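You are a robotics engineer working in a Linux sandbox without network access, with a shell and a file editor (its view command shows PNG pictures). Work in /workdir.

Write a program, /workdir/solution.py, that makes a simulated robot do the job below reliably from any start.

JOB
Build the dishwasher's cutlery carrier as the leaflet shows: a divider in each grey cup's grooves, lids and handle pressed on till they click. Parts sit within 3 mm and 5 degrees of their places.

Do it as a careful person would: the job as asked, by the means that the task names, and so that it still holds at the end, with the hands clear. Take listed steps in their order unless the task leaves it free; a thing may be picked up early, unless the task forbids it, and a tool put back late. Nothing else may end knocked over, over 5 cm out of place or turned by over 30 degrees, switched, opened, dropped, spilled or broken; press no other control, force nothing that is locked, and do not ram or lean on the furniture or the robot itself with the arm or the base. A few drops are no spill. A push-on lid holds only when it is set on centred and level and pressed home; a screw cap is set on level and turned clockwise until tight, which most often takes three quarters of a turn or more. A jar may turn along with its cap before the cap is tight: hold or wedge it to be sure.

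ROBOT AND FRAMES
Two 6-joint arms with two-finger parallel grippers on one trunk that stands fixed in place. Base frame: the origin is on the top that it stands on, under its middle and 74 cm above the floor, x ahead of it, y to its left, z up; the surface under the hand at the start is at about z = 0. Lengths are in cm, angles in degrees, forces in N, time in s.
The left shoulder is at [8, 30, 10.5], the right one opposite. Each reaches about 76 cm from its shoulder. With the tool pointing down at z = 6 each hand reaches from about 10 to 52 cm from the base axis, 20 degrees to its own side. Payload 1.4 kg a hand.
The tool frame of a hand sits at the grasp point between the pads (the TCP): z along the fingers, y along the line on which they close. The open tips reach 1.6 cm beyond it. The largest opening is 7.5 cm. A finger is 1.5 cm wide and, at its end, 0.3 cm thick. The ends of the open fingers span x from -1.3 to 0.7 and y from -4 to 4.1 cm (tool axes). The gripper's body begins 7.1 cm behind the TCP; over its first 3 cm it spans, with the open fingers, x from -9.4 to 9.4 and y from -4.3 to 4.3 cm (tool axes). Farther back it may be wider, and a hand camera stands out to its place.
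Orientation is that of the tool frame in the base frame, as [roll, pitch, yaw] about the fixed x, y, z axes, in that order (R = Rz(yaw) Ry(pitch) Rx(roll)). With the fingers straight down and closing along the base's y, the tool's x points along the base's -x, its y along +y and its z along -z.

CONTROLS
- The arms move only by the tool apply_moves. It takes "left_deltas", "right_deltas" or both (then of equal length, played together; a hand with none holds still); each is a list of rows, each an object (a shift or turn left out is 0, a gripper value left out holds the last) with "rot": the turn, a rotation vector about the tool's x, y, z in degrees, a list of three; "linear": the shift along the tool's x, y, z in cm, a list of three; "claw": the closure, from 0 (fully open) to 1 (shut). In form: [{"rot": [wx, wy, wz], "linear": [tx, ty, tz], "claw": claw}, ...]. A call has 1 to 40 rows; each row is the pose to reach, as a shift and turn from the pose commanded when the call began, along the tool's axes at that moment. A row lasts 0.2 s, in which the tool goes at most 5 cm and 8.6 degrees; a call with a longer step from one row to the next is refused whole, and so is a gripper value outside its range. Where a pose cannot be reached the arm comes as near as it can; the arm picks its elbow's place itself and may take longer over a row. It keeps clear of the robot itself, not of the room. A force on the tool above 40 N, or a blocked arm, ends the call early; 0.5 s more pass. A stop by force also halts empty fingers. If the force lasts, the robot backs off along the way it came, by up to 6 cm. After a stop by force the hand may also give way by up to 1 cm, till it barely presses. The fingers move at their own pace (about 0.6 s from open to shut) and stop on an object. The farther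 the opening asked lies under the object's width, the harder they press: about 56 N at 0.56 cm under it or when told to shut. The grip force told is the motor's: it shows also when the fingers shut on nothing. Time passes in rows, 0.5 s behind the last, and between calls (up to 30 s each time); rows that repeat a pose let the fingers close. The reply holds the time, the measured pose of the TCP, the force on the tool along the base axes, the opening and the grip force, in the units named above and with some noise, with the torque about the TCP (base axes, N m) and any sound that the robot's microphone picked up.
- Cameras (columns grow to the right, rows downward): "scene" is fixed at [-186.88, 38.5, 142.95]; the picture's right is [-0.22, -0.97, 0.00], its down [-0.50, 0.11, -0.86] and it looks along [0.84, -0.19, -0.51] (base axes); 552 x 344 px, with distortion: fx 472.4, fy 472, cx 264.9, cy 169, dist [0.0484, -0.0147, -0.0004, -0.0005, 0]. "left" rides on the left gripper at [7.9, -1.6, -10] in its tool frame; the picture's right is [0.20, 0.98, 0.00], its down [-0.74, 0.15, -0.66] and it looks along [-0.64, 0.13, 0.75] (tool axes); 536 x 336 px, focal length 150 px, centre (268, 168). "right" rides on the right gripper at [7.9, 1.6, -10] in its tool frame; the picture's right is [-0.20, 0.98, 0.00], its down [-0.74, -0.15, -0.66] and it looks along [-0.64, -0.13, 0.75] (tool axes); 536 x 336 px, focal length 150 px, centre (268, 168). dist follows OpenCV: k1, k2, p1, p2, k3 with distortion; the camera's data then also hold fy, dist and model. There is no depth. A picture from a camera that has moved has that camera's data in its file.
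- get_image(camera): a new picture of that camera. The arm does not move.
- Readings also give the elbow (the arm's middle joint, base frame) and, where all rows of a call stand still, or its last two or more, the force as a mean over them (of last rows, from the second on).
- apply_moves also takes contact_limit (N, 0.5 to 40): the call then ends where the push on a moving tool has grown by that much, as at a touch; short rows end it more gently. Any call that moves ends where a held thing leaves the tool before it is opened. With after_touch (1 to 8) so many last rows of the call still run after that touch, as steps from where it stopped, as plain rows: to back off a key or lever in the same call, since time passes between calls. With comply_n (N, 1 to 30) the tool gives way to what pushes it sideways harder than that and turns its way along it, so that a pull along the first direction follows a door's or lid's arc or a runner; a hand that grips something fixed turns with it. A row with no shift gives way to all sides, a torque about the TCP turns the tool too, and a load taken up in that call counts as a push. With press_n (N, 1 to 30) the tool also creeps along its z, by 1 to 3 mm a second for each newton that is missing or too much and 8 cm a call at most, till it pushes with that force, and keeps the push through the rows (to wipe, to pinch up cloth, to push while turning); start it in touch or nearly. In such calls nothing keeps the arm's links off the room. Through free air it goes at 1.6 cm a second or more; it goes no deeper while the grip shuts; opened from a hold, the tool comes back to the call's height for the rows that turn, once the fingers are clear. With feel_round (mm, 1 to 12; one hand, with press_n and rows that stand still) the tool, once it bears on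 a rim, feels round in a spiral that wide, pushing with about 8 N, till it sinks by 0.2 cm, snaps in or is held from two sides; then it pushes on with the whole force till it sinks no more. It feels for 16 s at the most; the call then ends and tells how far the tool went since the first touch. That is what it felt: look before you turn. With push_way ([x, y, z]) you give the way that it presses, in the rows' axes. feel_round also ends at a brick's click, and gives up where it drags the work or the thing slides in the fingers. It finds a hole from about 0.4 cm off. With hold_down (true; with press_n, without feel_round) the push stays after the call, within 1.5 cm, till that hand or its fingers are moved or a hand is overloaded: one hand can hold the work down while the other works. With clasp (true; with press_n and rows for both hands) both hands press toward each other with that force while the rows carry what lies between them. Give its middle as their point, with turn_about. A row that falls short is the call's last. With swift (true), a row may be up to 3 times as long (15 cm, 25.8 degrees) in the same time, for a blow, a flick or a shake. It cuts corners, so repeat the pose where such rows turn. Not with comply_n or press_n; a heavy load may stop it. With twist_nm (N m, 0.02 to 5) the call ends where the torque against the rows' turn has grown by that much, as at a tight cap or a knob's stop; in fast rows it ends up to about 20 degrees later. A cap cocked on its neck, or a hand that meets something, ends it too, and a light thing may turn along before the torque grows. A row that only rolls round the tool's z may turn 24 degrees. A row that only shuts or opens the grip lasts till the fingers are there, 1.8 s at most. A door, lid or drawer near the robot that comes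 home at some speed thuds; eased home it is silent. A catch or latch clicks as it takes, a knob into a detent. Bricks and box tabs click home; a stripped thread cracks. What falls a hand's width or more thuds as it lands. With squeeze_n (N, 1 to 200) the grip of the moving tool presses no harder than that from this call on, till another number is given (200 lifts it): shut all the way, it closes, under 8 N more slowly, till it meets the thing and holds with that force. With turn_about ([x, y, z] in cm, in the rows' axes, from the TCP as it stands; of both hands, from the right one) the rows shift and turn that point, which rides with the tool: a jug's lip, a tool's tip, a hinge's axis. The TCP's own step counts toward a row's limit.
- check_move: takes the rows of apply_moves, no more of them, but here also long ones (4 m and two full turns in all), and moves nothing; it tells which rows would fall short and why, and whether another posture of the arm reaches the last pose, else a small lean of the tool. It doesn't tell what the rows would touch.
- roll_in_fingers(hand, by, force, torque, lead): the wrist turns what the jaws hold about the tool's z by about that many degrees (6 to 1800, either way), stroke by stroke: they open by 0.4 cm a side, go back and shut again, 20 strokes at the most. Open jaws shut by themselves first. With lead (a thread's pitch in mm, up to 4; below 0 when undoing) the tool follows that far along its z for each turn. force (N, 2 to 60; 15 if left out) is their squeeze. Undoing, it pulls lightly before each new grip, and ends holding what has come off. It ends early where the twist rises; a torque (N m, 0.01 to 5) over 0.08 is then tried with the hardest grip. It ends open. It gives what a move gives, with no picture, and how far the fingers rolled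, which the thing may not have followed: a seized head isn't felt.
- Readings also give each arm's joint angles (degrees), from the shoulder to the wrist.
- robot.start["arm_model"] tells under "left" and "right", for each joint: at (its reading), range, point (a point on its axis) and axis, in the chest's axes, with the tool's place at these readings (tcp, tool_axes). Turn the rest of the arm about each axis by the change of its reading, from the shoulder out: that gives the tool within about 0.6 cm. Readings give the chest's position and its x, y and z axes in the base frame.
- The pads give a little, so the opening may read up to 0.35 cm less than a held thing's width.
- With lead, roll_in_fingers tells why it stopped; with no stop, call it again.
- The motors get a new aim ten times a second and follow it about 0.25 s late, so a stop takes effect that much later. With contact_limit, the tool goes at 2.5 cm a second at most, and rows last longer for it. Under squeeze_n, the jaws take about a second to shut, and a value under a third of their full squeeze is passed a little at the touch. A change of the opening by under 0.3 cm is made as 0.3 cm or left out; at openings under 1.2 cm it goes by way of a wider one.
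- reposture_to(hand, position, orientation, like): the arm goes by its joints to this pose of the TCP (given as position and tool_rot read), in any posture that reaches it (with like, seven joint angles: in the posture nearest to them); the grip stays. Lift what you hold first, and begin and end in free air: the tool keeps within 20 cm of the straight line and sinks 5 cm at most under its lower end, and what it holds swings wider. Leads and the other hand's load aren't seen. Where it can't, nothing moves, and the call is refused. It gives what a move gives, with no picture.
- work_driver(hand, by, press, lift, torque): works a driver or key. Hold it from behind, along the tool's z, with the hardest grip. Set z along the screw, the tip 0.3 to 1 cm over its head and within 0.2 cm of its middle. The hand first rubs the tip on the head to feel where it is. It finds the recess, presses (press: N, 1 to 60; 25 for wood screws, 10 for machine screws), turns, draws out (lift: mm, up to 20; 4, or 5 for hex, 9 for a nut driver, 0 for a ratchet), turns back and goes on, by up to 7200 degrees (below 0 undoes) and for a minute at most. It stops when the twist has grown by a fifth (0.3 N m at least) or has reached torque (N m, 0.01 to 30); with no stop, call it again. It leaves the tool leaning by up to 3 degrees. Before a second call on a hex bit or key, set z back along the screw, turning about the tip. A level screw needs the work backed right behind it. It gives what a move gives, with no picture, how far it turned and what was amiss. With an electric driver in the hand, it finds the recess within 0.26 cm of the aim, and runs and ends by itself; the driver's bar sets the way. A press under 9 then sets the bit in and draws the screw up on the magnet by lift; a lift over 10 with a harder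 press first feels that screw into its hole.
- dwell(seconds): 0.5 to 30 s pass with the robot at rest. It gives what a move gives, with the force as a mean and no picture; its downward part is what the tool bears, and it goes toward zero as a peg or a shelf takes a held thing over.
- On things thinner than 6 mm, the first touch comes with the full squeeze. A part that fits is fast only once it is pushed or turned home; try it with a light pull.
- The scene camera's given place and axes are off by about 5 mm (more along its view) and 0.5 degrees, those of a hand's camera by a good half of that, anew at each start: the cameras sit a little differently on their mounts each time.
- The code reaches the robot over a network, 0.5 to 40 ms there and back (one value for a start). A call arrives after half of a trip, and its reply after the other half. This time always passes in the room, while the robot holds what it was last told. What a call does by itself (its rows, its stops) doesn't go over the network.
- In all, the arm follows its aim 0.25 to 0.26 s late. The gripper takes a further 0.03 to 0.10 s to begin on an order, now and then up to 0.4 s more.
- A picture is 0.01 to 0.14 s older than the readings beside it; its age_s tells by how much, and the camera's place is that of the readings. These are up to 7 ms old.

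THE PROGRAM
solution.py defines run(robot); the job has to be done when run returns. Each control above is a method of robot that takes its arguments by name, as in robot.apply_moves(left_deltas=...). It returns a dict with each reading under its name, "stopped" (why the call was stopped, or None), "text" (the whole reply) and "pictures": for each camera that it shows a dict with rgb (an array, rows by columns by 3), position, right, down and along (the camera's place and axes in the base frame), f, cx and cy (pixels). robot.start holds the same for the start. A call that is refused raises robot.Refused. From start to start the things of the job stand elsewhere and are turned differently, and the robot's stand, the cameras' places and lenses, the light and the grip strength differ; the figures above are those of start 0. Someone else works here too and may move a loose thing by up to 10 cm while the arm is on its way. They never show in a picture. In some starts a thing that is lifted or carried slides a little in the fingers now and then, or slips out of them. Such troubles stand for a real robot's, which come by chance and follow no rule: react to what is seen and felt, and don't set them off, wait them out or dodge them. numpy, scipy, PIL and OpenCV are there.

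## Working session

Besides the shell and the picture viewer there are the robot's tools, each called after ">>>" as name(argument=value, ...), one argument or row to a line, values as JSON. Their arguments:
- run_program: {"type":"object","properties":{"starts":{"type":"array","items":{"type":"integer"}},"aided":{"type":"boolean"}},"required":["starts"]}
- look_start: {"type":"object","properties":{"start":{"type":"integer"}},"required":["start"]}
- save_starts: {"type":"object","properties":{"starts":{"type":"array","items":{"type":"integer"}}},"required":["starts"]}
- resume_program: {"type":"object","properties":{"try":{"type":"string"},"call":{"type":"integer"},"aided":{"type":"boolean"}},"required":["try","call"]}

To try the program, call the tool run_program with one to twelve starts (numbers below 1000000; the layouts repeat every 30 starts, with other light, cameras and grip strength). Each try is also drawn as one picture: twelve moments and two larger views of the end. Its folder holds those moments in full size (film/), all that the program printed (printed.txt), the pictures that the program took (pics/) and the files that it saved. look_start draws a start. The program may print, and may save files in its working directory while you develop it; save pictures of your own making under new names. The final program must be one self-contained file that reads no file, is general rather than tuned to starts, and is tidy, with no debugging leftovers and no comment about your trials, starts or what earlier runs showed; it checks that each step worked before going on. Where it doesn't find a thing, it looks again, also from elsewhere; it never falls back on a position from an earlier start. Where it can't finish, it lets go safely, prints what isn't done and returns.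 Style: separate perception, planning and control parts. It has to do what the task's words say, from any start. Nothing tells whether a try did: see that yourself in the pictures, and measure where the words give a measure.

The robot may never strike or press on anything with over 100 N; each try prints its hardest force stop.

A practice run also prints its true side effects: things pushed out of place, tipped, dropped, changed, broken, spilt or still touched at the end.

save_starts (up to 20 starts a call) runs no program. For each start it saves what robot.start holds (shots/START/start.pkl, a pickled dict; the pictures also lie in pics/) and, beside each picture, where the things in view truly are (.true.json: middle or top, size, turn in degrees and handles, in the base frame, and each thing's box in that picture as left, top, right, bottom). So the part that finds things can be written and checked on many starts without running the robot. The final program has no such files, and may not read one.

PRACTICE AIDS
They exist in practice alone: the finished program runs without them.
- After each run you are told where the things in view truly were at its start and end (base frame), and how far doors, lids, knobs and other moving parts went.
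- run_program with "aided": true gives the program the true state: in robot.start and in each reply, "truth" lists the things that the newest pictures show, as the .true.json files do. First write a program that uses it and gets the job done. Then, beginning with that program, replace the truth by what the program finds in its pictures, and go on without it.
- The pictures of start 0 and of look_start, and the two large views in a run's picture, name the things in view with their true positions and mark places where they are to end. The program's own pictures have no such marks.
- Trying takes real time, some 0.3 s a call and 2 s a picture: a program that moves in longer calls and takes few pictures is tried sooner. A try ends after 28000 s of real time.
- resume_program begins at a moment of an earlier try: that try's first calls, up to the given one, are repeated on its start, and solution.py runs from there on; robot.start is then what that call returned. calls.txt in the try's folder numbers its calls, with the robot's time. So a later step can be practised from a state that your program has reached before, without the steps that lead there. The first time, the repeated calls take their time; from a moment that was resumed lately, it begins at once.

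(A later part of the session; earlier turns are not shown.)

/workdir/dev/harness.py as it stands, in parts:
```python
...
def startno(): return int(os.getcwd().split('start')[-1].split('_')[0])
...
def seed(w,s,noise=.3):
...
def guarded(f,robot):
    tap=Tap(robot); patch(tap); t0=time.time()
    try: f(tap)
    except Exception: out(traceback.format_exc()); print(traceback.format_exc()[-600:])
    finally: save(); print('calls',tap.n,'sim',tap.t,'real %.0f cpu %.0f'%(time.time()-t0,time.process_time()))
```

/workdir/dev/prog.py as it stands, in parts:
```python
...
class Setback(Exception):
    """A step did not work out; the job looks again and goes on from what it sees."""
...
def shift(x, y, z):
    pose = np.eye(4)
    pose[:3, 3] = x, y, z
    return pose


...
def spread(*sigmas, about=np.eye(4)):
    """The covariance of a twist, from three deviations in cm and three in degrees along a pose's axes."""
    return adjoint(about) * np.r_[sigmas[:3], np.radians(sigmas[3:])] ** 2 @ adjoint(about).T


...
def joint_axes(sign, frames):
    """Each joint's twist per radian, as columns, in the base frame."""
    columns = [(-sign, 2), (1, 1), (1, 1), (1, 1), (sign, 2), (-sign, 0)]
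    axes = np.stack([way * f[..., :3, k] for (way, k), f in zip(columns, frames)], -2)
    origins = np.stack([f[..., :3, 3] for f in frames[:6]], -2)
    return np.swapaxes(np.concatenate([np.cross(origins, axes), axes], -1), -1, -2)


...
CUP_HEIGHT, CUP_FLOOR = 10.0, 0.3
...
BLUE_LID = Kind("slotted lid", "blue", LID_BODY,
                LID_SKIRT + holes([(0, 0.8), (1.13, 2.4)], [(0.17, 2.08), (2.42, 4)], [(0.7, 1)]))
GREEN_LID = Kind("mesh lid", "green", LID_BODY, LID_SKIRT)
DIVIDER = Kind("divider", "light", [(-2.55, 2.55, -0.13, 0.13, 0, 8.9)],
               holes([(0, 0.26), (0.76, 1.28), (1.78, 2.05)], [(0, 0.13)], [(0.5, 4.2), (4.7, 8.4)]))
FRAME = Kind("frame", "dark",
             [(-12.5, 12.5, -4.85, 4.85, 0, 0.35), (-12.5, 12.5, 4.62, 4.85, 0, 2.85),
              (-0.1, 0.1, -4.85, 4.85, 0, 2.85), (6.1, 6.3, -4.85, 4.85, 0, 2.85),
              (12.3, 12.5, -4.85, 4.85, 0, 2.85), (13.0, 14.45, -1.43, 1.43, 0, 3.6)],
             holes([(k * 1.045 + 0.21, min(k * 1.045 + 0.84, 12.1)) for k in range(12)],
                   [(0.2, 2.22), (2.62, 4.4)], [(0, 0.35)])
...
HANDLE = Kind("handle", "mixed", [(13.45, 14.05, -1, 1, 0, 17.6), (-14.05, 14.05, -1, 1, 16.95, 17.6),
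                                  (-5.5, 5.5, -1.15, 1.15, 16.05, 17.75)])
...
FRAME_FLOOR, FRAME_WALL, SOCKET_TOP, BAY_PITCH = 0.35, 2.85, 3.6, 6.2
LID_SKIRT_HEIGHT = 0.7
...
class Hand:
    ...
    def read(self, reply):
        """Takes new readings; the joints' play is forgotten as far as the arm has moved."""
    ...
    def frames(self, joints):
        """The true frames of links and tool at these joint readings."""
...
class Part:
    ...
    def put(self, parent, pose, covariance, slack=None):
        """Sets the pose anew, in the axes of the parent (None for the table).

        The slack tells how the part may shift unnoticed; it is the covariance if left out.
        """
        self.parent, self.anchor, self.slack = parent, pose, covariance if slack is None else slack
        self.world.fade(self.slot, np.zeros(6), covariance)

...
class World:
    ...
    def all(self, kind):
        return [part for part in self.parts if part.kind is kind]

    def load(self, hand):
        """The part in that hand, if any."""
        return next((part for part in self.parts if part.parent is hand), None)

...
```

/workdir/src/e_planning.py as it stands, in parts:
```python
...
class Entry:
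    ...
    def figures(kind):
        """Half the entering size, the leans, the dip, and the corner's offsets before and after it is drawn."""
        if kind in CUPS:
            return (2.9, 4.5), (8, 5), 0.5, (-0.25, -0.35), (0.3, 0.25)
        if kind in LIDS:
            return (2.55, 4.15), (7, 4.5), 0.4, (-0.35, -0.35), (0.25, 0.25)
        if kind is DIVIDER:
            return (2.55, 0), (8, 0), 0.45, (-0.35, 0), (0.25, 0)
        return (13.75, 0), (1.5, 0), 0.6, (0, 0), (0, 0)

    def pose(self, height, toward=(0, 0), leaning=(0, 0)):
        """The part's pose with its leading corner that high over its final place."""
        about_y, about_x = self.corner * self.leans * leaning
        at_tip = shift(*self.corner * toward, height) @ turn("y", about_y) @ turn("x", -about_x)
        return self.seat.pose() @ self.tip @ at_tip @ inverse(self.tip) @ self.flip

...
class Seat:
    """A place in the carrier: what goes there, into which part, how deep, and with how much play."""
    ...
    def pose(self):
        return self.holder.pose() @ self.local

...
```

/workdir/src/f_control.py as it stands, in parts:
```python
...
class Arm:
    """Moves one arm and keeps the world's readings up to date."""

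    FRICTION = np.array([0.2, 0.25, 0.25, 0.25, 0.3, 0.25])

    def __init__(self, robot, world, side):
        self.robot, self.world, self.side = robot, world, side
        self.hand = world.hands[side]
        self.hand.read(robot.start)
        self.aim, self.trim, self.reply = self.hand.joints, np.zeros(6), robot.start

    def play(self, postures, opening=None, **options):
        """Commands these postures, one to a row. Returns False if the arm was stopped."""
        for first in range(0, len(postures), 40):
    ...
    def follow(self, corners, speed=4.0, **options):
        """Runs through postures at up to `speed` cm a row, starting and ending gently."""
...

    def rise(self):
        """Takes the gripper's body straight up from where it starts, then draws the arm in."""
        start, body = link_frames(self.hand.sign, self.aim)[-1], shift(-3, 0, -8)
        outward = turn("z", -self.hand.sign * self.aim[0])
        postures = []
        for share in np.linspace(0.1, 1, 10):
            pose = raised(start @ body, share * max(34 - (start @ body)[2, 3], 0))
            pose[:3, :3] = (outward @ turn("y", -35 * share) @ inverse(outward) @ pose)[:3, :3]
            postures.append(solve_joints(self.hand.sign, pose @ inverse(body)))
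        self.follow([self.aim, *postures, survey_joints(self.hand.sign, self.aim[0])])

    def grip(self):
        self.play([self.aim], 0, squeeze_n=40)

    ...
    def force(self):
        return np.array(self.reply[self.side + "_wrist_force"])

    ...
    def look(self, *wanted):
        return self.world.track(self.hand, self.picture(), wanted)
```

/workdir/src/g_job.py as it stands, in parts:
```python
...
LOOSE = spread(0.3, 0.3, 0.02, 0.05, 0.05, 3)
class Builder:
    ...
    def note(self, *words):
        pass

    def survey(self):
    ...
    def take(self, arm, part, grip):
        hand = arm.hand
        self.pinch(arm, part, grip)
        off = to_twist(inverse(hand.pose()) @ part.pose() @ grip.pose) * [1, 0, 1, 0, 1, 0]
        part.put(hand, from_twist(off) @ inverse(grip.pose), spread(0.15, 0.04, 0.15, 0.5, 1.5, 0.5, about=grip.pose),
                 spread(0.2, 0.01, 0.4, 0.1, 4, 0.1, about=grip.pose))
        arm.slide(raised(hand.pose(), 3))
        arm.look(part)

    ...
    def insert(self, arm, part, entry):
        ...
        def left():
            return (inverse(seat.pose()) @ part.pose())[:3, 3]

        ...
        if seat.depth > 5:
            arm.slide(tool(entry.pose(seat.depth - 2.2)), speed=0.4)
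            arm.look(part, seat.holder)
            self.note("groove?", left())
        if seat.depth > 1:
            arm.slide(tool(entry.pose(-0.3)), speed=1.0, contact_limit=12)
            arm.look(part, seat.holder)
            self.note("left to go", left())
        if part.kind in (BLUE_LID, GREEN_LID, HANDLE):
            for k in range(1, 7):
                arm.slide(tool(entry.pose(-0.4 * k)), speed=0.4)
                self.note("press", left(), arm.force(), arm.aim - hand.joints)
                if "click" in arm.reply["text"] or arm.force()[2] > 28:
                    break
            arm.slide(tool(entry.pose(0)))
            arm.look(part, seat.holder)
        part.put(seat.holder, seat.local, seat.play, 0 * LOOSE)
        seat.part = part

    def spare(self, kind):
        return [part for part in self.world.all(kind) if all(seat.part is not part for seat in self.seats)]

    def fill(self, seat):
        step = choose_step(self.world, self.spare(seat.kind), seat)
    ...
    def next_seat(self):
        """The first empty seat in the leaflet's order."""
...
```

```bash
cd /workdir && cat dev/harness.py dev/view.py dev/ortho.py dev/build.py dev/util.py dev/t_plan.py dev/mont.py; cat solution.py; ls runs shots/0 shots/0/*
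```

```text
"""development harness: logs every call, can seed the world from the truth, checkpoints for resume"""
from util import *
import prog, json, traceback
from layouts import things
class Tap:
    def __init__(s,robot): s.r=robot; s.start=robot.start; s.Refused=robot.Refused; s.n=0; s.t=robot.start.get('t',0); s.last=None; s.truth=robot.start.get('truth')
    def __getattr__(s,name):
        f=getattr(s.r,name)
        def g(**kw):
            s.n+=1; rep=f(**kw); s.last=rep
            if 't' in rep: s.t=rep['t']
            if 'truth' in rep: s.truth=rep['truth']
            if name!='get_image':
                side='left' if 'left_deltas' in kw else 'right'
                extra=[l for l in rep['text'].split('\n') if not l.startswith(('t:','left_','right_','chest')) and 'joints allow' not in l]
                rows=kw.get(side+'_deltas',[])
                if CFG.get('calls'): out(f"   #{s.n} t={s.t:.1f} {side[0]} rows={len(rows)}",{k:v for k,v in kw.items() if 'deltas' not in k},np.array(rep[side+'_position']),'F',np.array(rep[side+'_wrist_force']),'w',rep[side+'_grip_width'],' | '.join(extra)[:300])
                LOG.append(dict(kind='move',n=s.n,kw=kw,rep={k:v for k,v in rep.items() if k!='pictures'}))
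            return rep
        return g
LOG=[]; CFG={}; FILE=[None]
def out(*a):
    if FILE[0] is None: FILE[0]=open('trace.txt','w')
    print(*[('%.2f'%x if isinstance(x,float) else x) for x in a],file=FILE[0],flush=True)
def startno(): return int(os.getcwd().split('start')[-1].split('_')[0])
def tlist(truth): return truth['things'] if isinstance(truth,dict) else (truth or [])
def truth_of(part,truth):
    c=carry(part.pose(),((part.kind.fine.low+part.kind.fine.high)/2)[None])[0]
    T=[t for t in tlist(truth) if KIND.get(t['name']) is part.kind]
    if not T: return None,c
    t=min(T,key=lambda t:np.linalg.norm(t['centre']-c)); return t,c
def pname(p): return p.kind.name.replace(' ','_')+str(p.world.all(p.kind).index(p))
def snapshot(w): return dict(state=w.state.copy(),cov=np.float32(w.covariance),joints={k:(h.joints,h.opening) for k,h in w.hands.items()},
    parts=[(p.kind.name,p.slot,None if p.parent is None else p.parent.side if isinstance(p.parent,Hand) else w.parts.index(p.parent) if p.parent in w.parts else None,p.anchor,p.slack) for p in w.parts])
KINDS={k.name:k for k in vars(prog).values() if isinstance(k,Kind)}
def restore(d):
    w=World()
    for name,slot,par,anchor,slack in d['parts']:
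        p=Part(w,KINDS[name]); p.slot,p.anchor,p.slack=slot,anchor,slack; w.parts.append(p)
    for p,e in zip(w.parts,d['parts']): p.parent=None if e[2] is None else w.hands[e[2]] if isinstance(e[2],str) else w.parts[e[2]]
    w.state=d['state'].copy(); w.covariance=np.float64(d['cov'])+1e-10*np.eye(len(w.state))
    for k,h in w.hands.items(): h.joints,h.opening=d['joints'][k]
    return w
def patch(tap):
    pic0=Arm.picture; track0=World.track
    def picture(s):
        p=pic0(s); k=sum(e['kind']=='pic' for e in LOG); p.k=k
        LOG.append(dict(kind='pic',k=k,n=tap.n,t=tap.t,h=s.side,pic=tap.last['pictures'][s.side],truth=tap.last.get('truth'),before=snapshot(s.world),tag=''))
        return p
    def track(s,hand,pic,wanted=(),**kw):
        T0=hand.pose(); fits=track0(s,hand,pic,wanted,**kw)
        e=[e for e in LOG if e['kind']=='pic'][pic.k]; e['after']=snapshot(s); e['after']['cov']=None; e['wanted']=[s.parts.index(p) for p in wanted if p in s.parts]
        txt=''
        for p in wanted:
            f=fits[p]; txt+=f" {pname(p)}:{f.score:.2f}/{f.size:.0f}/{f.share:.2f}{'' if f.good() else ' BAD'}{' SHIFTED' if getattr(f,'shifted',0) else ''}"
            t,c=truth_of(p,e['truth'])
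            if t and CFG.get('err',1): txt+=f" e={c-t['centre']} {((heading(p.pose())-t['yaw']+90)%180-90):.1f} tilt {np.degrees(np.arccos(min(1,p.pose()[2,2]))):.1f}/{t['tilt']}"
        out(f"  pic{pic.k} #{tap.n} t={tap.t:.1f} {hand.side[0]} jump %.2f %.2f"%gap(T0,hand.pose()),txt,'others',' '.join('%.2f'%f.score for p,f in fits.items() if p not in wanted))
        return fits
    Arm.picture=picture; World.track=track
    Builder.note=lambda s,*a: out(f'[{tap.t:.1f} #{tap.n}]',*a)
class Pk(pickle.Pickler):
    def persistent_id(s,o): return ('kind',o.name) if isinstance(o,Kind) else ('tap',) if isinstance(o,Tap) else None
def checkpoint(b,tap,tag=''):
    with open(f'ck_{tap.n}.pkl','wb') as f: Pk(f).dump(b)
    out('CHECKPOINT',tap.n,tag)
def load_checkpoint(path,tap):
    u=pickle.Unpickler(open(path,'rb')); u.persistent_load=lambda i: KINDS[i[1]] if i[0]=='kind' else tap
    return u.load()
def seed(w,s,noise=.3):
    rng=np.random.default_rng(0)
    for t in things(s%30):
        if t['name'] in KIND and t['name']!='divider': w.add(KIND[t['name']],None,tpose(t)@on_table(*rng.normal(0,noise,2),rng.normal(0,3*noise)),spread(.4,.4,.02,.05,.05,2),LOOSE)
    D=[t for t in things(s%30) if t['name']=='divider']
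    if not w.all(DIVIDER_STAND): w.add(DIVIDER_STAND,None,on_table(*np.mean([t['centre'][:2] for t in D],0),D[0]['yaw']),spread(.4,.4,.02,.05,.05,2),LOOSE)
    for k in (-1,0,1): w.add(DIVIDER,w.all(DIVIDER_STAND)[0],shift(k*DIVIDER_PITCH,0,STAND_FLOOR),spread(.08,.05,.02,1,.3,.5))
    if not w.all(HANDLE_STAND): w.add(HANDLE_STAND,None,shift(0,0,-1.2)@w.all(HANDLE)[0].pose(),spread(.4,.4,.02,.05,.05,2),LOOSE)
    w.all(HANDLE)[0].put(w.all(HANDLE_STAND)[0],shift(0,0,STAND_FLOOR),spread(.1,.1,.02,1,.1,.4))
def save():
    pickle.dump(LOG,open('log.pkl','wb'))
def guarded(f,robot):
    tap=Tap(robot); patch(tap); t0=time.time()
    try: f(tap)
    except Exception: out(traceback.format_exc()); print(traceback.format_exc()[-600:])
    finally: save(); print('calls',tap.n,'sim',tap.t,'real %.0f cpu %.0f'%(time.time()-t0,time.process_time()))
"""view.py RUN 'indices' [cols] [scale] [crop x0,y0,x1,y1] ; overlay of the tracked models"""
from harness import *
def load(run):
    import glob
    return [e for e in pickle.load(open(glob.glob(f'/workdir/runs/{run}*/log.pkl')[0],'rb')) if e['kind']=='pic']
def world_of(e,which='after'):
    d=dict(e.get(which) or e['before'])
    if d['cov'] is None: d['cov']=np.eye(len(d['state']))
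    return restore(d)
if __name__=='__main__':
    P=load(sys.argv[1]); idx=eval(sys.argv[2]); cols=int(sys.argv[3]) if len(sys.argv)>3 else 2; S=int(sys.argv[4]) if len(sys.argv)>4 else 2
    crop=eval(sys.argv[5]) if len(sys.argv)>5 else None; mode=sys.argv[6] if len(sys.argv)>6 else 'o'
    ims=[];labs=[]
    for i in idx:
        e=P[i]; w=world_of(e); h=w.hands[e['h']]; pic=mkpic(h,e['pic'])
        for m in mode:
            im=overlay(w,h,pic,S) if m=='o' else cv2.resize(np.ascontiguousarray((255*(pic.rgb[...,::-1]/255.)**.8).astype(np.uint8)),None,fx=S,fy=S,interpolation=cv2.INTER_CUBIC)
            if crop: im=im[crop[1]*S:crop[3]*S,crop[0]*S:crop[2]*S]
            ims.append(im); labs.append(f"{i} t={e['t']}")
    mont(ims,'/workdir/dev/m.png',cols,1,rot=False,labels=labs)
from view import *
def refit(e,idx,wide=(.3,.3,.3,2,2,2)):
    w=world_of(e); h=w.hands[e['h']]; pic=mkpic(h,e['pic']); p=w.parts[idx]; sc=w.screens(h)
    pose=sc[p][1]; c=shift(*(p.kind.fine.low+p.kind.fine.high)/2)
    best=max((Fit(pic,p.kind,pose,spread(*wide,about=c),[v for k,v in sc.items() if k is not p],w.rng,0*np.eye(6)) for _ in range(5)),key=lambda f:f.score)
    return pic,best,w,p
def ortho(pic,pose,plane,ext,S=60,grid=1):
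    (a0,a1),(b0,b1)=ext; a,b=np.meshgrid(np.arange(a0*S,a1*S)/S,np.arange(b1*S,b0*S,-1)/S)
    P=np.stack(plane(a,b),-1).reshape(-1,3); uv=np.float32(pic.project(carry(pose,P))).reshape(*a.shape,2)
    im=cv2.remap(pic.rgb[...,::-1],uv,None,cv2.INTER_CUBIC); im=np.clip(255*(np.clip(im,0,255)/np.percentile(im,99.5))**.7,0,255).astype(np.uint8).copy()
    for k in range(int(np.ceil(a0)),int(a1)+1):
        for j in range(int(np.ceil(b0)),int(b1)+1): cv2.circle(im,(int((k-a0)*S),int((b1-j)*S)),2,(0,0,255) if k and j else (0,255,255),-1)
    return im
if __name__=='__main__':
    P=load('009_start4'); ims=[]
    for i,kind,z in ((95,BLUE_LID,1.0),(96,BLUE_LID,1.0),(94,GREEN_LID,1.0),(97,GREEN_LID,1.0),(95,BLUE_LID,2.6),(86,BLUE_LID,1.0)):
        w=world_of(P[i]); h=w.hands[P[i]['h']]; cam=(h.pose()@h.mount())[:3,3]
        p=min(w.all(kind),key=lambda p:np.linalg.norm(p.pose()[:3,3]-cam)-100*(i==86 and p.parent is h))
        pic,f,w,p=refit(P[i],w.parts.index(p)); print(i,f.score,f.twist)
        ims.append(ortho(pic,f.pose,lambda a,b:(b,a,z+0*a),((-5,5),(-3.3,3.3)),70))
    mont(ims,'m.png',2,1,rot=False)
import glob
def build(out='/workdir/dev/prog.py'):
    open(out,'w').write(''.join(open(f).read() for f in sorted(glob.glob('/workdir/src/*.py'))).rstrip()+'\n')
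if __name__=='__main__': build()
import os; os.environ['OMP_NUM_THREADS']='1'; os.environ['OPENBLAS_NUM_THREADS']='1'
import sys,pickle,time,numpy as np,cv2
sys.path.insert(0,'/workdir/dev')
from prog import *
from mont import mont
np.set_printoptions(precision=2,suppress=True,linewidth=200)
KIND={'cutlery cup':GREY_CUP,'small-parts cup':GREEN_CUP,'slotted lid':BLUE_LID,'mesh lid':GREEN_LID,'divider':DIVIDER,'carrier frame':FRAME,'carrier handle':HANDLE,'divider stand':DIVIDER_STAND,'handle stand':HANDLE_STAND}
def tpose(t): return shift(*t['centre'][:2],t['foot_top_z'][0])@turn('z',t['yaw'])
def overlay(w,hand,pic,S=3,fits=None,parts=None):
    im=cv2.resize(np.ascontiguousarray((255*(pic.rgb[...,::-1]/255.)**.8).astype(np.uint8)),None,fx=S,fy=S,interpolation=cv2.INTER_CUBIC)
    sc=w.screens(hand)
    for p,(so,T) in sc.items():
        if parts and p not in parts: continue
        e=Edges.in_view(pic,p.kind.fine,T,[v for k,v in sc.items() if k is not p],2000)
        for u,v in (pic.project(carry(T,e.points))+.5)*S-.5: cv2.circle(im,(int(u*8),int(v*8)),6,(0,255,255) if p.parent is hand else (0,0,255),-1,cv2.LINE_AA,3)
    c,_=cv2.findContours(cv2.resize(pic.blind,None,fx=S,fy=S),cv2.RETR_LIST,cv2.CHAIN_APPROX_SIMPLE); cv2.drawContours(im,c,-1,(0,255,0),1)
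    return im
def mkpic(hand,shot):
    p=Picture(shot,hand.sign); p.cover_hand(inverse(hand.mount()),hand.opening); return p
from harness import *
for s in eval(sys.argv[1]):
    class R: start=pickle.load(open(f'/workdir/shots/{s}/start.pkl','rb'))
    b=Builder(R); seed(b.world,s,0); txt=''; t0=time.time(); n=0
    while (seat:=b.next_seat()):
        ps=b.spare(seat.kind)
        if not ps: txt+=' none'; seat.part=b.world.add(seat.kind,seat.holder,seat.local,seat.play); continue
        m=choose_step(b.world,ps,seat); p=m.part; n+=1
        if m.cost<np.inf and not m.place.entry and n<3:
            txt+=f' ({m.hand.side[0]}>{m.place.pose[0,3]:.0f},{m.place.pose[1,3]:.0f})'; p.put(None,m.place.pose,LOOSE); continue
        txt+=' %s'%(f'{m.hand.side[0]}{m.grip.pitch:+d}/{m.cost:.1f}' if m.cost<np.inf else '--------').ljust(9)
        p.put(seat.holder,seat.local,seat.play); seat.part=p; n=0
    print('%2d'%s,txt,'%.0fs'%(time.time()-t0),flush=True)
import cv2, numpy as np, sys
def mont(files,out,cols=2,scale=1.5,rot=True,labels=None):
    ims=[]
    for i,f in enumerate(files):
        im=cv2.imread(f) if isinstance(f,str) else f
        if rot: im=im[::-1,::-1]
        im=cv2.resize(np.ascontiguousarray(im),None,fx=scale,fy=scale,interpolation=cv2.INTER_CUBIC)
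        lab=labels[i] if labels else (f.split('/')[-1] if isinstance(f,str) else str(i))
        cv2.putText(im,lab,(5,18),0,0.55,(0,255,255),2)
        ims.append(im)
    H=max(i.shape[0] for i in ims);W=max(i.shape[1] for i in ims)
    ims=[cv2.copyMakeBorder(i,0,H-i.shape[0],0,W-i.shape[1],0) for i in ims]
    while len(ims)%cols: ims.append(np.zeros_like(ims[0]))
    cv2.imwrite(out,np.vstack([np.hstack(ims[i:i+cols]) for i in range(0,len(ims),cols)]))
if __name__=='__main__':
    mont(sys.argv[4:],sys.argv[1],int(sys.argv[2]),float(sys.argv[3]))
import sys; sys.path.insert(0,'/workdir/dev')
from harness import *
CFG['calls']=1
def main(tap):
    b=Builder(tap); seed(b.world,startno())
    b.survey()
    while (seat:=b.next_seat()):
        checkpoint(b,tap,seat.kind.name)
        b.fill(seat)
def run(robot): guarded(main,robot)
shots/0/start.pkl

runs:
002_start1
004_start0
005_start0
006_start14
006_start16
006_start20
006_start4
007_start0
007_start14
007_start18
007_start4
008_start0
008_start14
008_start18
008_start4
009_start0
009_start14
009_start18
009_start4

shots/0:
pics
start.pkl

shots/0/pics:
000_left.json
000_left.png
000_left.true.json
000_right.json
000_right.png
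000_right.true.json
000_scene.json
000_scene.png
000_scene.true.json
```

View /workdir/start0/pics/000_scene.png

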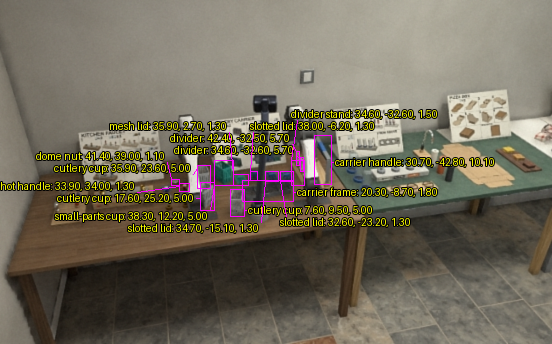

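View /workdir/dev/lay0.png

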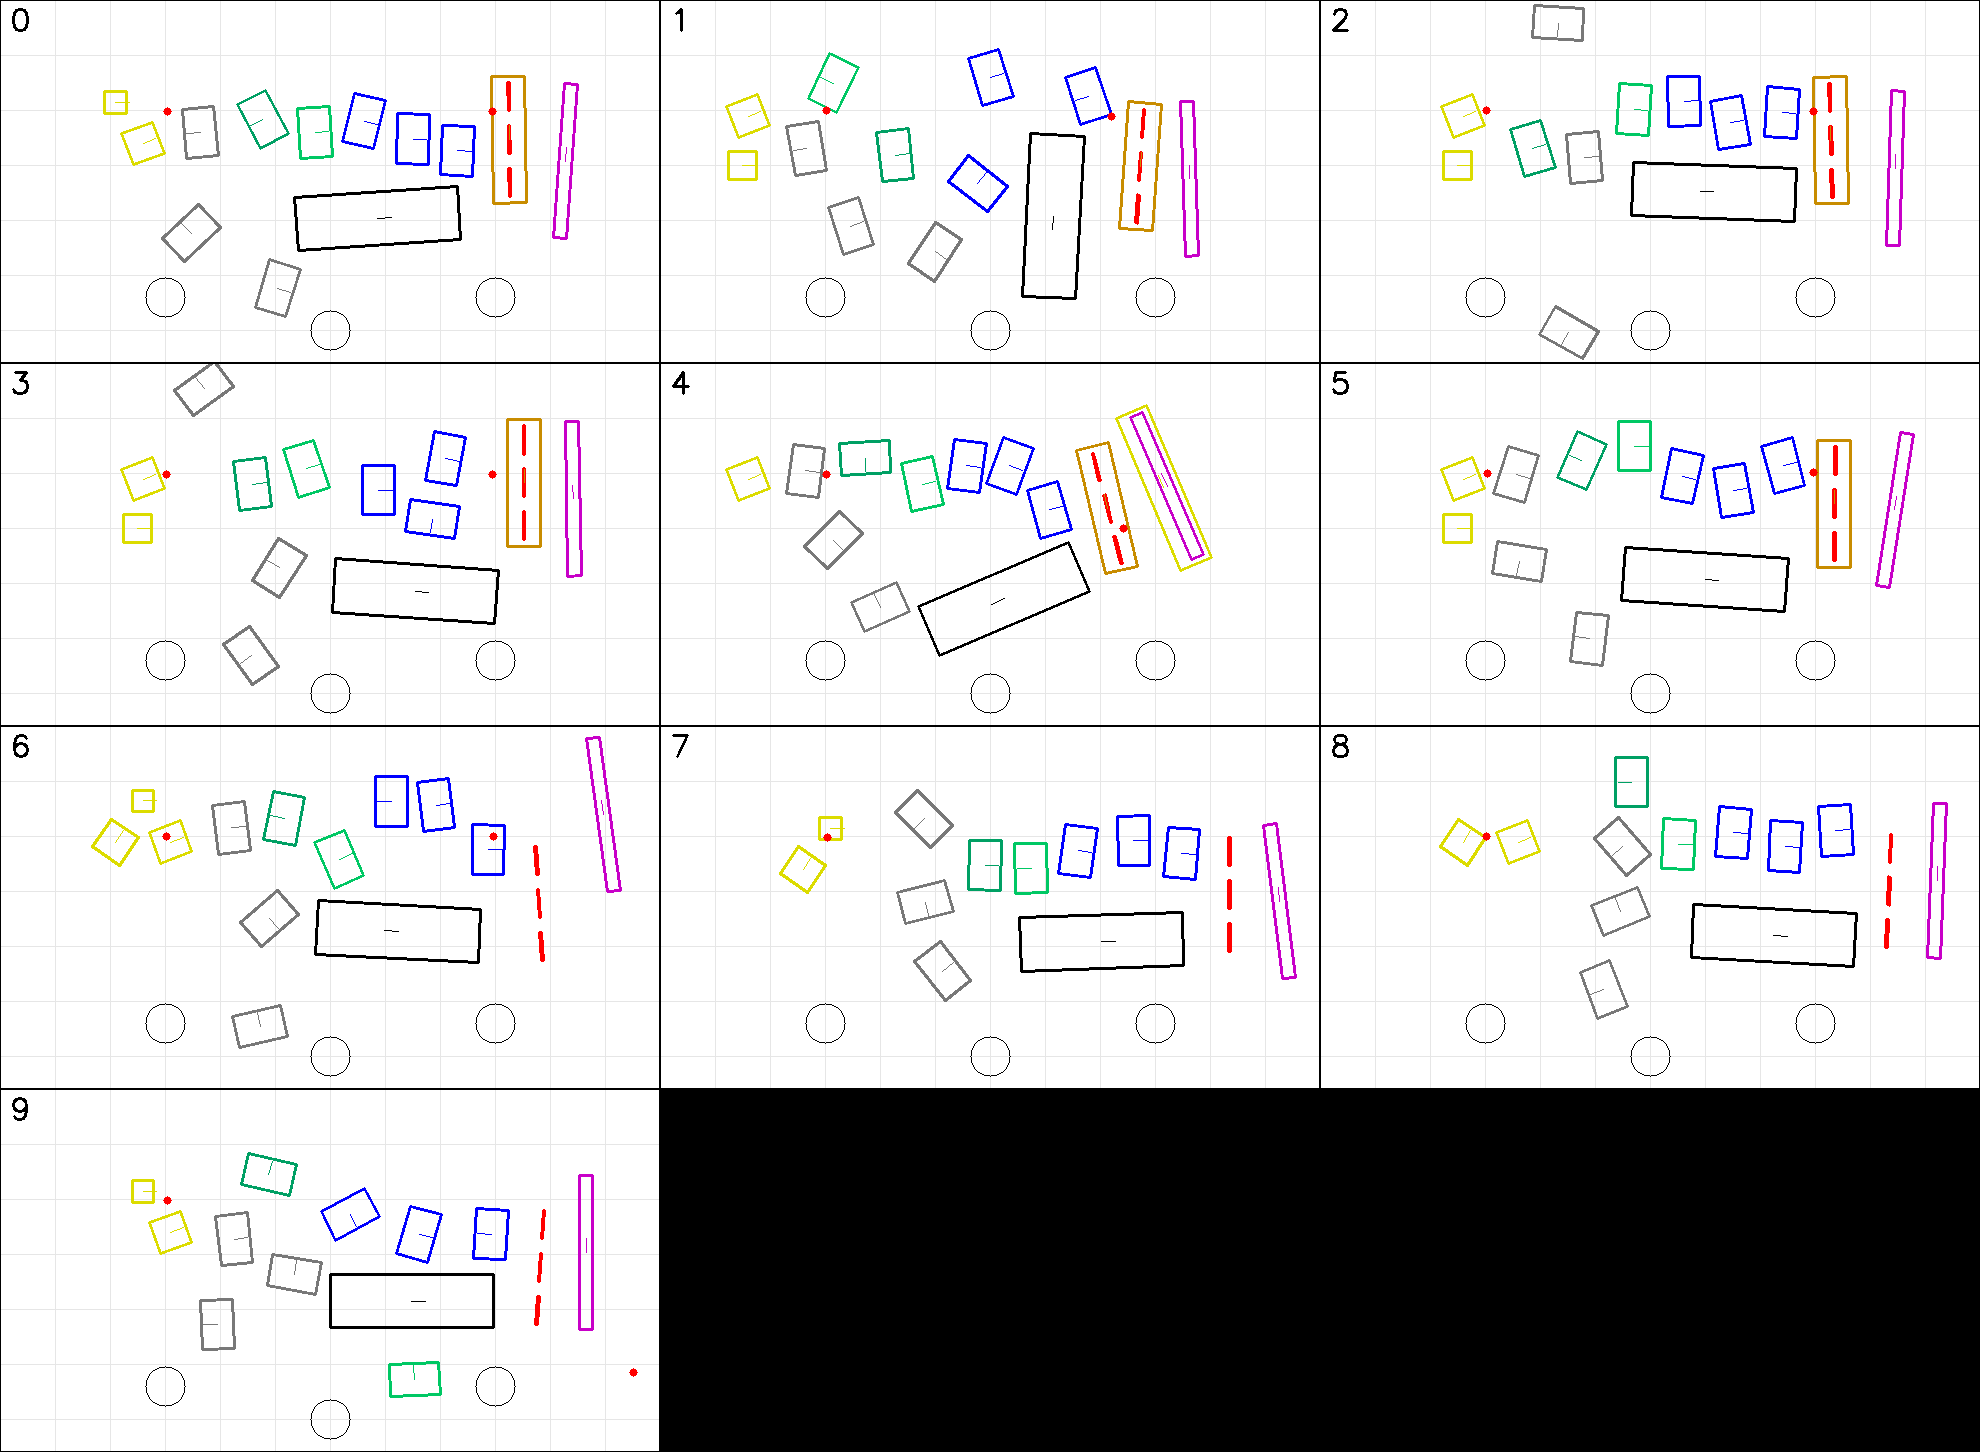

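```bash
cd /workdir && ls runs/009_start4 runs/009_start4/film && cat dev/layouts.py && python3 -c "
import json
print(json.dumps(json.load(open('shots/0/pics/000_scene.true.json')))[:3000])"
```

```text
runs/009_start4:
calls.txt
ck_108.pkl
ck_132.pkl
ck_154.pkl
ck_177.pkl
ck_204.pkl
ck_22.pkl
ck_230.pkl
ck_258.pkl
ck_287.pkl
ck_42.pkl
ck_64.pkl
ck_86.pkl
film
film.png
log.pkl
pics
printed.txt
solution.py
trace.txt

runs/009_start4/film:
00_0s.png
01_24s.png
02_53s.png
03_72s.png
04_99s.png
05_129s.png
06_162s.png
07_208s.png
08_260s.png
09_306s.png
10_389s.png
11_478s.png
import json, pickle, numpy as np, cv2, glob, sys
def things(s):
    out=[]
    for c in ('scene','left','right'):
        for t in json.load(open(f'/workdir/shots/{s}/pics/000_{c}.true.json'))['things']:
            if not any(o['name']==t['name'] and np.allclose(o['centre'],t['centre'],atol=.2) for o in out): out.append(t)
    return out
if __name__=='__main__':
  for g in range(3):
    tiles=[]
    for s in range(g*10,g*10+10):
        try: T=things(s)
        except Exception as e: print(e); continue
        d=pickle.load(open(f'/workdir/shots/{s}/start.pkl','rb'))
        S=5.5
        im=np.full((int(66*S),int(120*S),3),255,np.uint8)
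        P=lambda x,y:(int((60-y)*S),int((60-x)*S))
        for x in range(0,61,10): cv2.line(im,P(x,60),P(x,-60),(230,230,230))
        for y in range(-60,61,10): cv2.line(im,P(-6,y),P(60,y),(230,230,230))
        for t in T:
            a=np.radians(t['yaw']);R=np.array([[np.cos(a),-np.sin(a)],[np.sin(a),np.cos(a)]])
            pts=[np.array(t['centre'][:2])+R@(np.array(t['size'][:2])/2*k) for k in ([1,1],[1,-1],[-1,-1],[-1,1])]
            col={'cutlery cup':(120,120,120),'small-parts cup':(100,160,0),'mesh lid':(100,200,0),'slotted lid':(255,0,0),'carrier frame':(0,0,0),'divider':(0,0,255),'carrier handle':(200,0,200),'divider stand':(0,140,200)}.get(t['name'],(0,220,220))
            cv2.polylines(im,[np.array([P(*p) for p in pts])],True,col,2)
            cv2.line(im,P(*t['centre'][:2]),P(*(np.array(t['centre'][:2])+R@[2.5,0])),col,1)
        for h in ('left','right'): cv2.circle(im,P(*d[h+'_position'][:2]),4,(0,0,255),-1)
        for y in (30,-30,0): cv2.circle(im,P(6 if y else 0,y),20,(0,0,0),1)
        cv2.putText(im,str(s),(10,30),0,1,(0,0,0),2)
        cv2.rectangle(im,(0,0),(im.shape[1]-1,im.shape[0]-1),(0,0,0))
        tiles.append(im)
    while len(tiles)<12: tiles.append(np.zeros_like(tiles[0]))
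    cv2.imwrite(f'/workdir/dev/lay{g}.png',np.vstack([np.hstack(tiles[i:i+3]) for i in range(0,12,3)]))
{"time_s": 0.0, "things": [{"name": "carrier frame", "centre": [20.3, -8.7, 1.8], "size": [29.6, 9.7, 3.6], "yaw": -86.0, "tilt": 0, "foot_top_z": [0.0, 3.6], "box": [242, 180, 293, 201]}, {"name": "cutlery cup", "centre": [7.6, 9.5, 5.0], "size": [5.8, 9.0, 10.0], "yaw": -107.0, "tilt": 0, "foot_top_z": [0.0, 10.0], "box": [230, 189, 244, 216]}, {"name": "divider", "centre": [26.8, -32.7, 5.7], "size": [5.1, 0.3, 8.9], "yaw": 1.0, "tilt": 0, "foot_top_z": [1.2, 10.1]}, {"name": "cutlery cup", "centre": [35.9, 23.6, 5.0], "size": [5.8, 9.0, 10.0], "yaw": 95.0, "tilt": 0, "foot_top_z": [0.0, 10.0], "box": [197, 165, 210, 188]}, {"name": "divider", "centre": [34.6, -32.6, 5.7], "size": [5.1, 0.3, 8.9], "yaw": 1.0, "tilt": 0, "foot_top_z": [1.2, 10.1], "box": [300, 157, 303, 171]}, {"name": "cutlery cup", "centre": [17.6, 25.2, 5.0], "size": [5.8, 9.0, 10.0], "yaw": 44.0, "tilt": 0, "foot_top_z": [0.0, 10.0], "box": [200, 182, 214, 210]}, {"name": "divider", "centre": [42.4, -32.5, 5.7], "size": [5.1, 0.3, 8.9], "yaw": 1.0, "tilt": 0, "foot_top_z": [1.2, 10.1], "box": [296, 151, 299, 165]}, {"name": "small-parts cup", "centre": [38.3, 12.2, 5.0], "size": [5.8, 9.0, 10.0], "yaw": 118.0, "tilt": 0, "foot_top_z": [0.0, 10.0], "box": [214, 160, 233, 185]}, {"name": "slotted lid", "centre": [32.6, -23.2, 1.3], "size": [5.8, 9.0, 2.6], "yaw": -93.0, "tilt": 0, "foot_top_z": [0.0, 2.6], "box": [280, 171, 293, 181]}, {"name": "slotted lid", "centre": [38.0, -6.2, 1.3], "size": [5.8, 9.0, 2.6], "yaw": -104.0, "tilt": 0, "foot_top_z": [0.0, 2.6], "box": [250, 171, 257, 180]}, {"name": "slotted lid", "centre": [34.7, -15.1, 1.3], "size": [5.8, 9.0, 2.6], "yaw": -92.0, "tilt": 0, "foot_top_z":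 [0.0, 2.6], "box": [265, 171, 278, 181]}, {"name": "mesh lid", "centre": [35.9, 2.7, 1.3], "size": [5.8, 9.0, 2.6], "yaw": -87.0, "tilt": 0, "foot_top_z": [0.0, 2.6], "box": [233, 174, 248, 185]}, {"name": "carrier handle", "centre": [30.7, -42.8, 10.1], "size": [28.1, 2.4, 17.8], "yaw": -4.0, "tilt": 0, "foot_top_z": [1.2, 19.0], "box": [314, 135, 331, 184]}, {"name": "divider stand", "centre": [34.6, -32.6, 1.5], "size": [23.0, 6.0, 3.0], "yaw": 1.0, "tilt": 0, "foot_top_z": [0.0, 3.0], "box": [291, 160, 304, 185]}, {"name": "hot handle", "centre": [33.9, 34.0, 1.3], "size": [6.0, 6.0, 2.6], "yaw": -70.0, "tilt": 0, "foot_top_z": [0.0, 2.6], "box": [179, 183, 189, 191]}, {"name": "dome nut", "centre": [41.4, 39.0, 1.1], "size": [3.9, 3.9, 2.2], "yaw": -90.0, "tilt": 0, "foot_top_z": [0.0, 2.2], "box": [171, 179, 179, 185]}]}
```

```bash
cd /workdir && python3 - <<'E'
import re
s=open('src/f_control.py').read()
s=s.replace('''    FRICTION = np.array([0.2, 0.25, 0.25, 0.25, 0.3, 0.25])
''','''    FRICTION = np.array([0.2, 0.25, 0.25, 0.25, 0.3, 0.25])
    STIFFNESS = np.array([80, 80, 80, 10, 10, 10])
''')
s=s.replace('''    def rise(self):
''','''    def bear_down(self, point, newtons):
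        """Leads each soft joint by as much as it takes to push straight down on a point with that force."""
        axes = joint_axes(self.hand.sign, self.hand.frames(self.hand.joints))
        torques = -newtons * (axes[2] + axes[3] * point[1] - axes[4] * point[0]) / 100
        return self.follow([self.aim, self.rest + np.degrees(torques / self.STIFFNESS)], 0.6)

    def rise(self):
''')
open('src/f_control.py','w').write(s)
s=open('src/g_job.py').read()
a=s.index('        if part.kind in (BLUE_LID, GREEN_LID, HANDLE):'); b=s.index('        part.put(seat.holder, seat.local, seat.play, 0 * LOOSE)')
s=s[:a]+'''        if part.kind in (BLUE_LID, GREEN_LID, HANDLE):
            if left()[2] > 1.2:
                raise Setback("blocked")
            arm.rest = hand.joints + arm.trim
            for newtons in (6, 12, 17, 22, 27, 32):
                going = arm.bear_down(seat.pose()[:3, 3], newtons)
                text = arm.reply["text"]
                arm.play([arm.aim] * 3)
                self.note("press", newtons, left(), arm.force(), arm.aim - hand.joints)
                arm.look(part, seat.holder)
                if "click" in text + arm.reply["text"] or not going:
                    break
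            arm.bear_down(seat.pose()[:3, 3], 0)
            arm.look(part, seat.holder)
'''+s[b:]
open('src/g_job.py','w').write(s)
s=open('src/e_planning.py').read()
s=s.replace("return (2.55, 0), (8, 0), 0.45, (-0.35, 0), (0.25, 0)","return (2.55, 0), (12, 0), 0.55, (-0.6, 0), (0.35, 0)")
open('src/e_planning.py','w').write(s)
s=open('src/g_job.py').read()
s=s.replace("spread(0.15, 0.04, 0.15, 0.5, 1.5, 0.5, about=grip.pose)","spread(0.12, 0.04, 0.12, 0.4, 0.6, 0.4, about=grip.pose)")
open('src/g_job.py','w').write(s)
E
python3 dev/build.py
cat > solution.py <<'E'
import sys; sys.path.insert(0,'/workdir/dev')
from harness import *
CFG['calls']=1
def main(tap):
    b=Builder(tap); seed(b.world,startno())
    b.survey()
    b.next_seat(); frame,=b.world.all(FRAME)
    seat=b.seats[1]
    while not seat.part: b.fill(seat)
    snug = spread(0.03, 0.03, 0.02, 0.2, 0.2, 0.4)
    for s in [Seat(DIVIDER, seat.part, shift(0, 0, CUP_FLOOR), CUP_HEIGHT - CUP_FLOOR, snug),Seat(BLUE_LID, seat.part, shift(0, 0, CUP_HEIGHT - LID_SKIRT_HEIGHT), LID_SKIRT_HEIGHT, snug),
        Seat(HANDLE, frame, shift(0, 0, FRAME_FLOOR), SOCKET_TOP - FRAME_FLOOR, spread(0.08, 0.08, 0.03, 1.5, 0.1, 0.3))]:
        b.seats.append(s)
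        while not s.part: b.fill(s)
def run(robot): guarded(main,robot)
E
```

```text
(no output)
```

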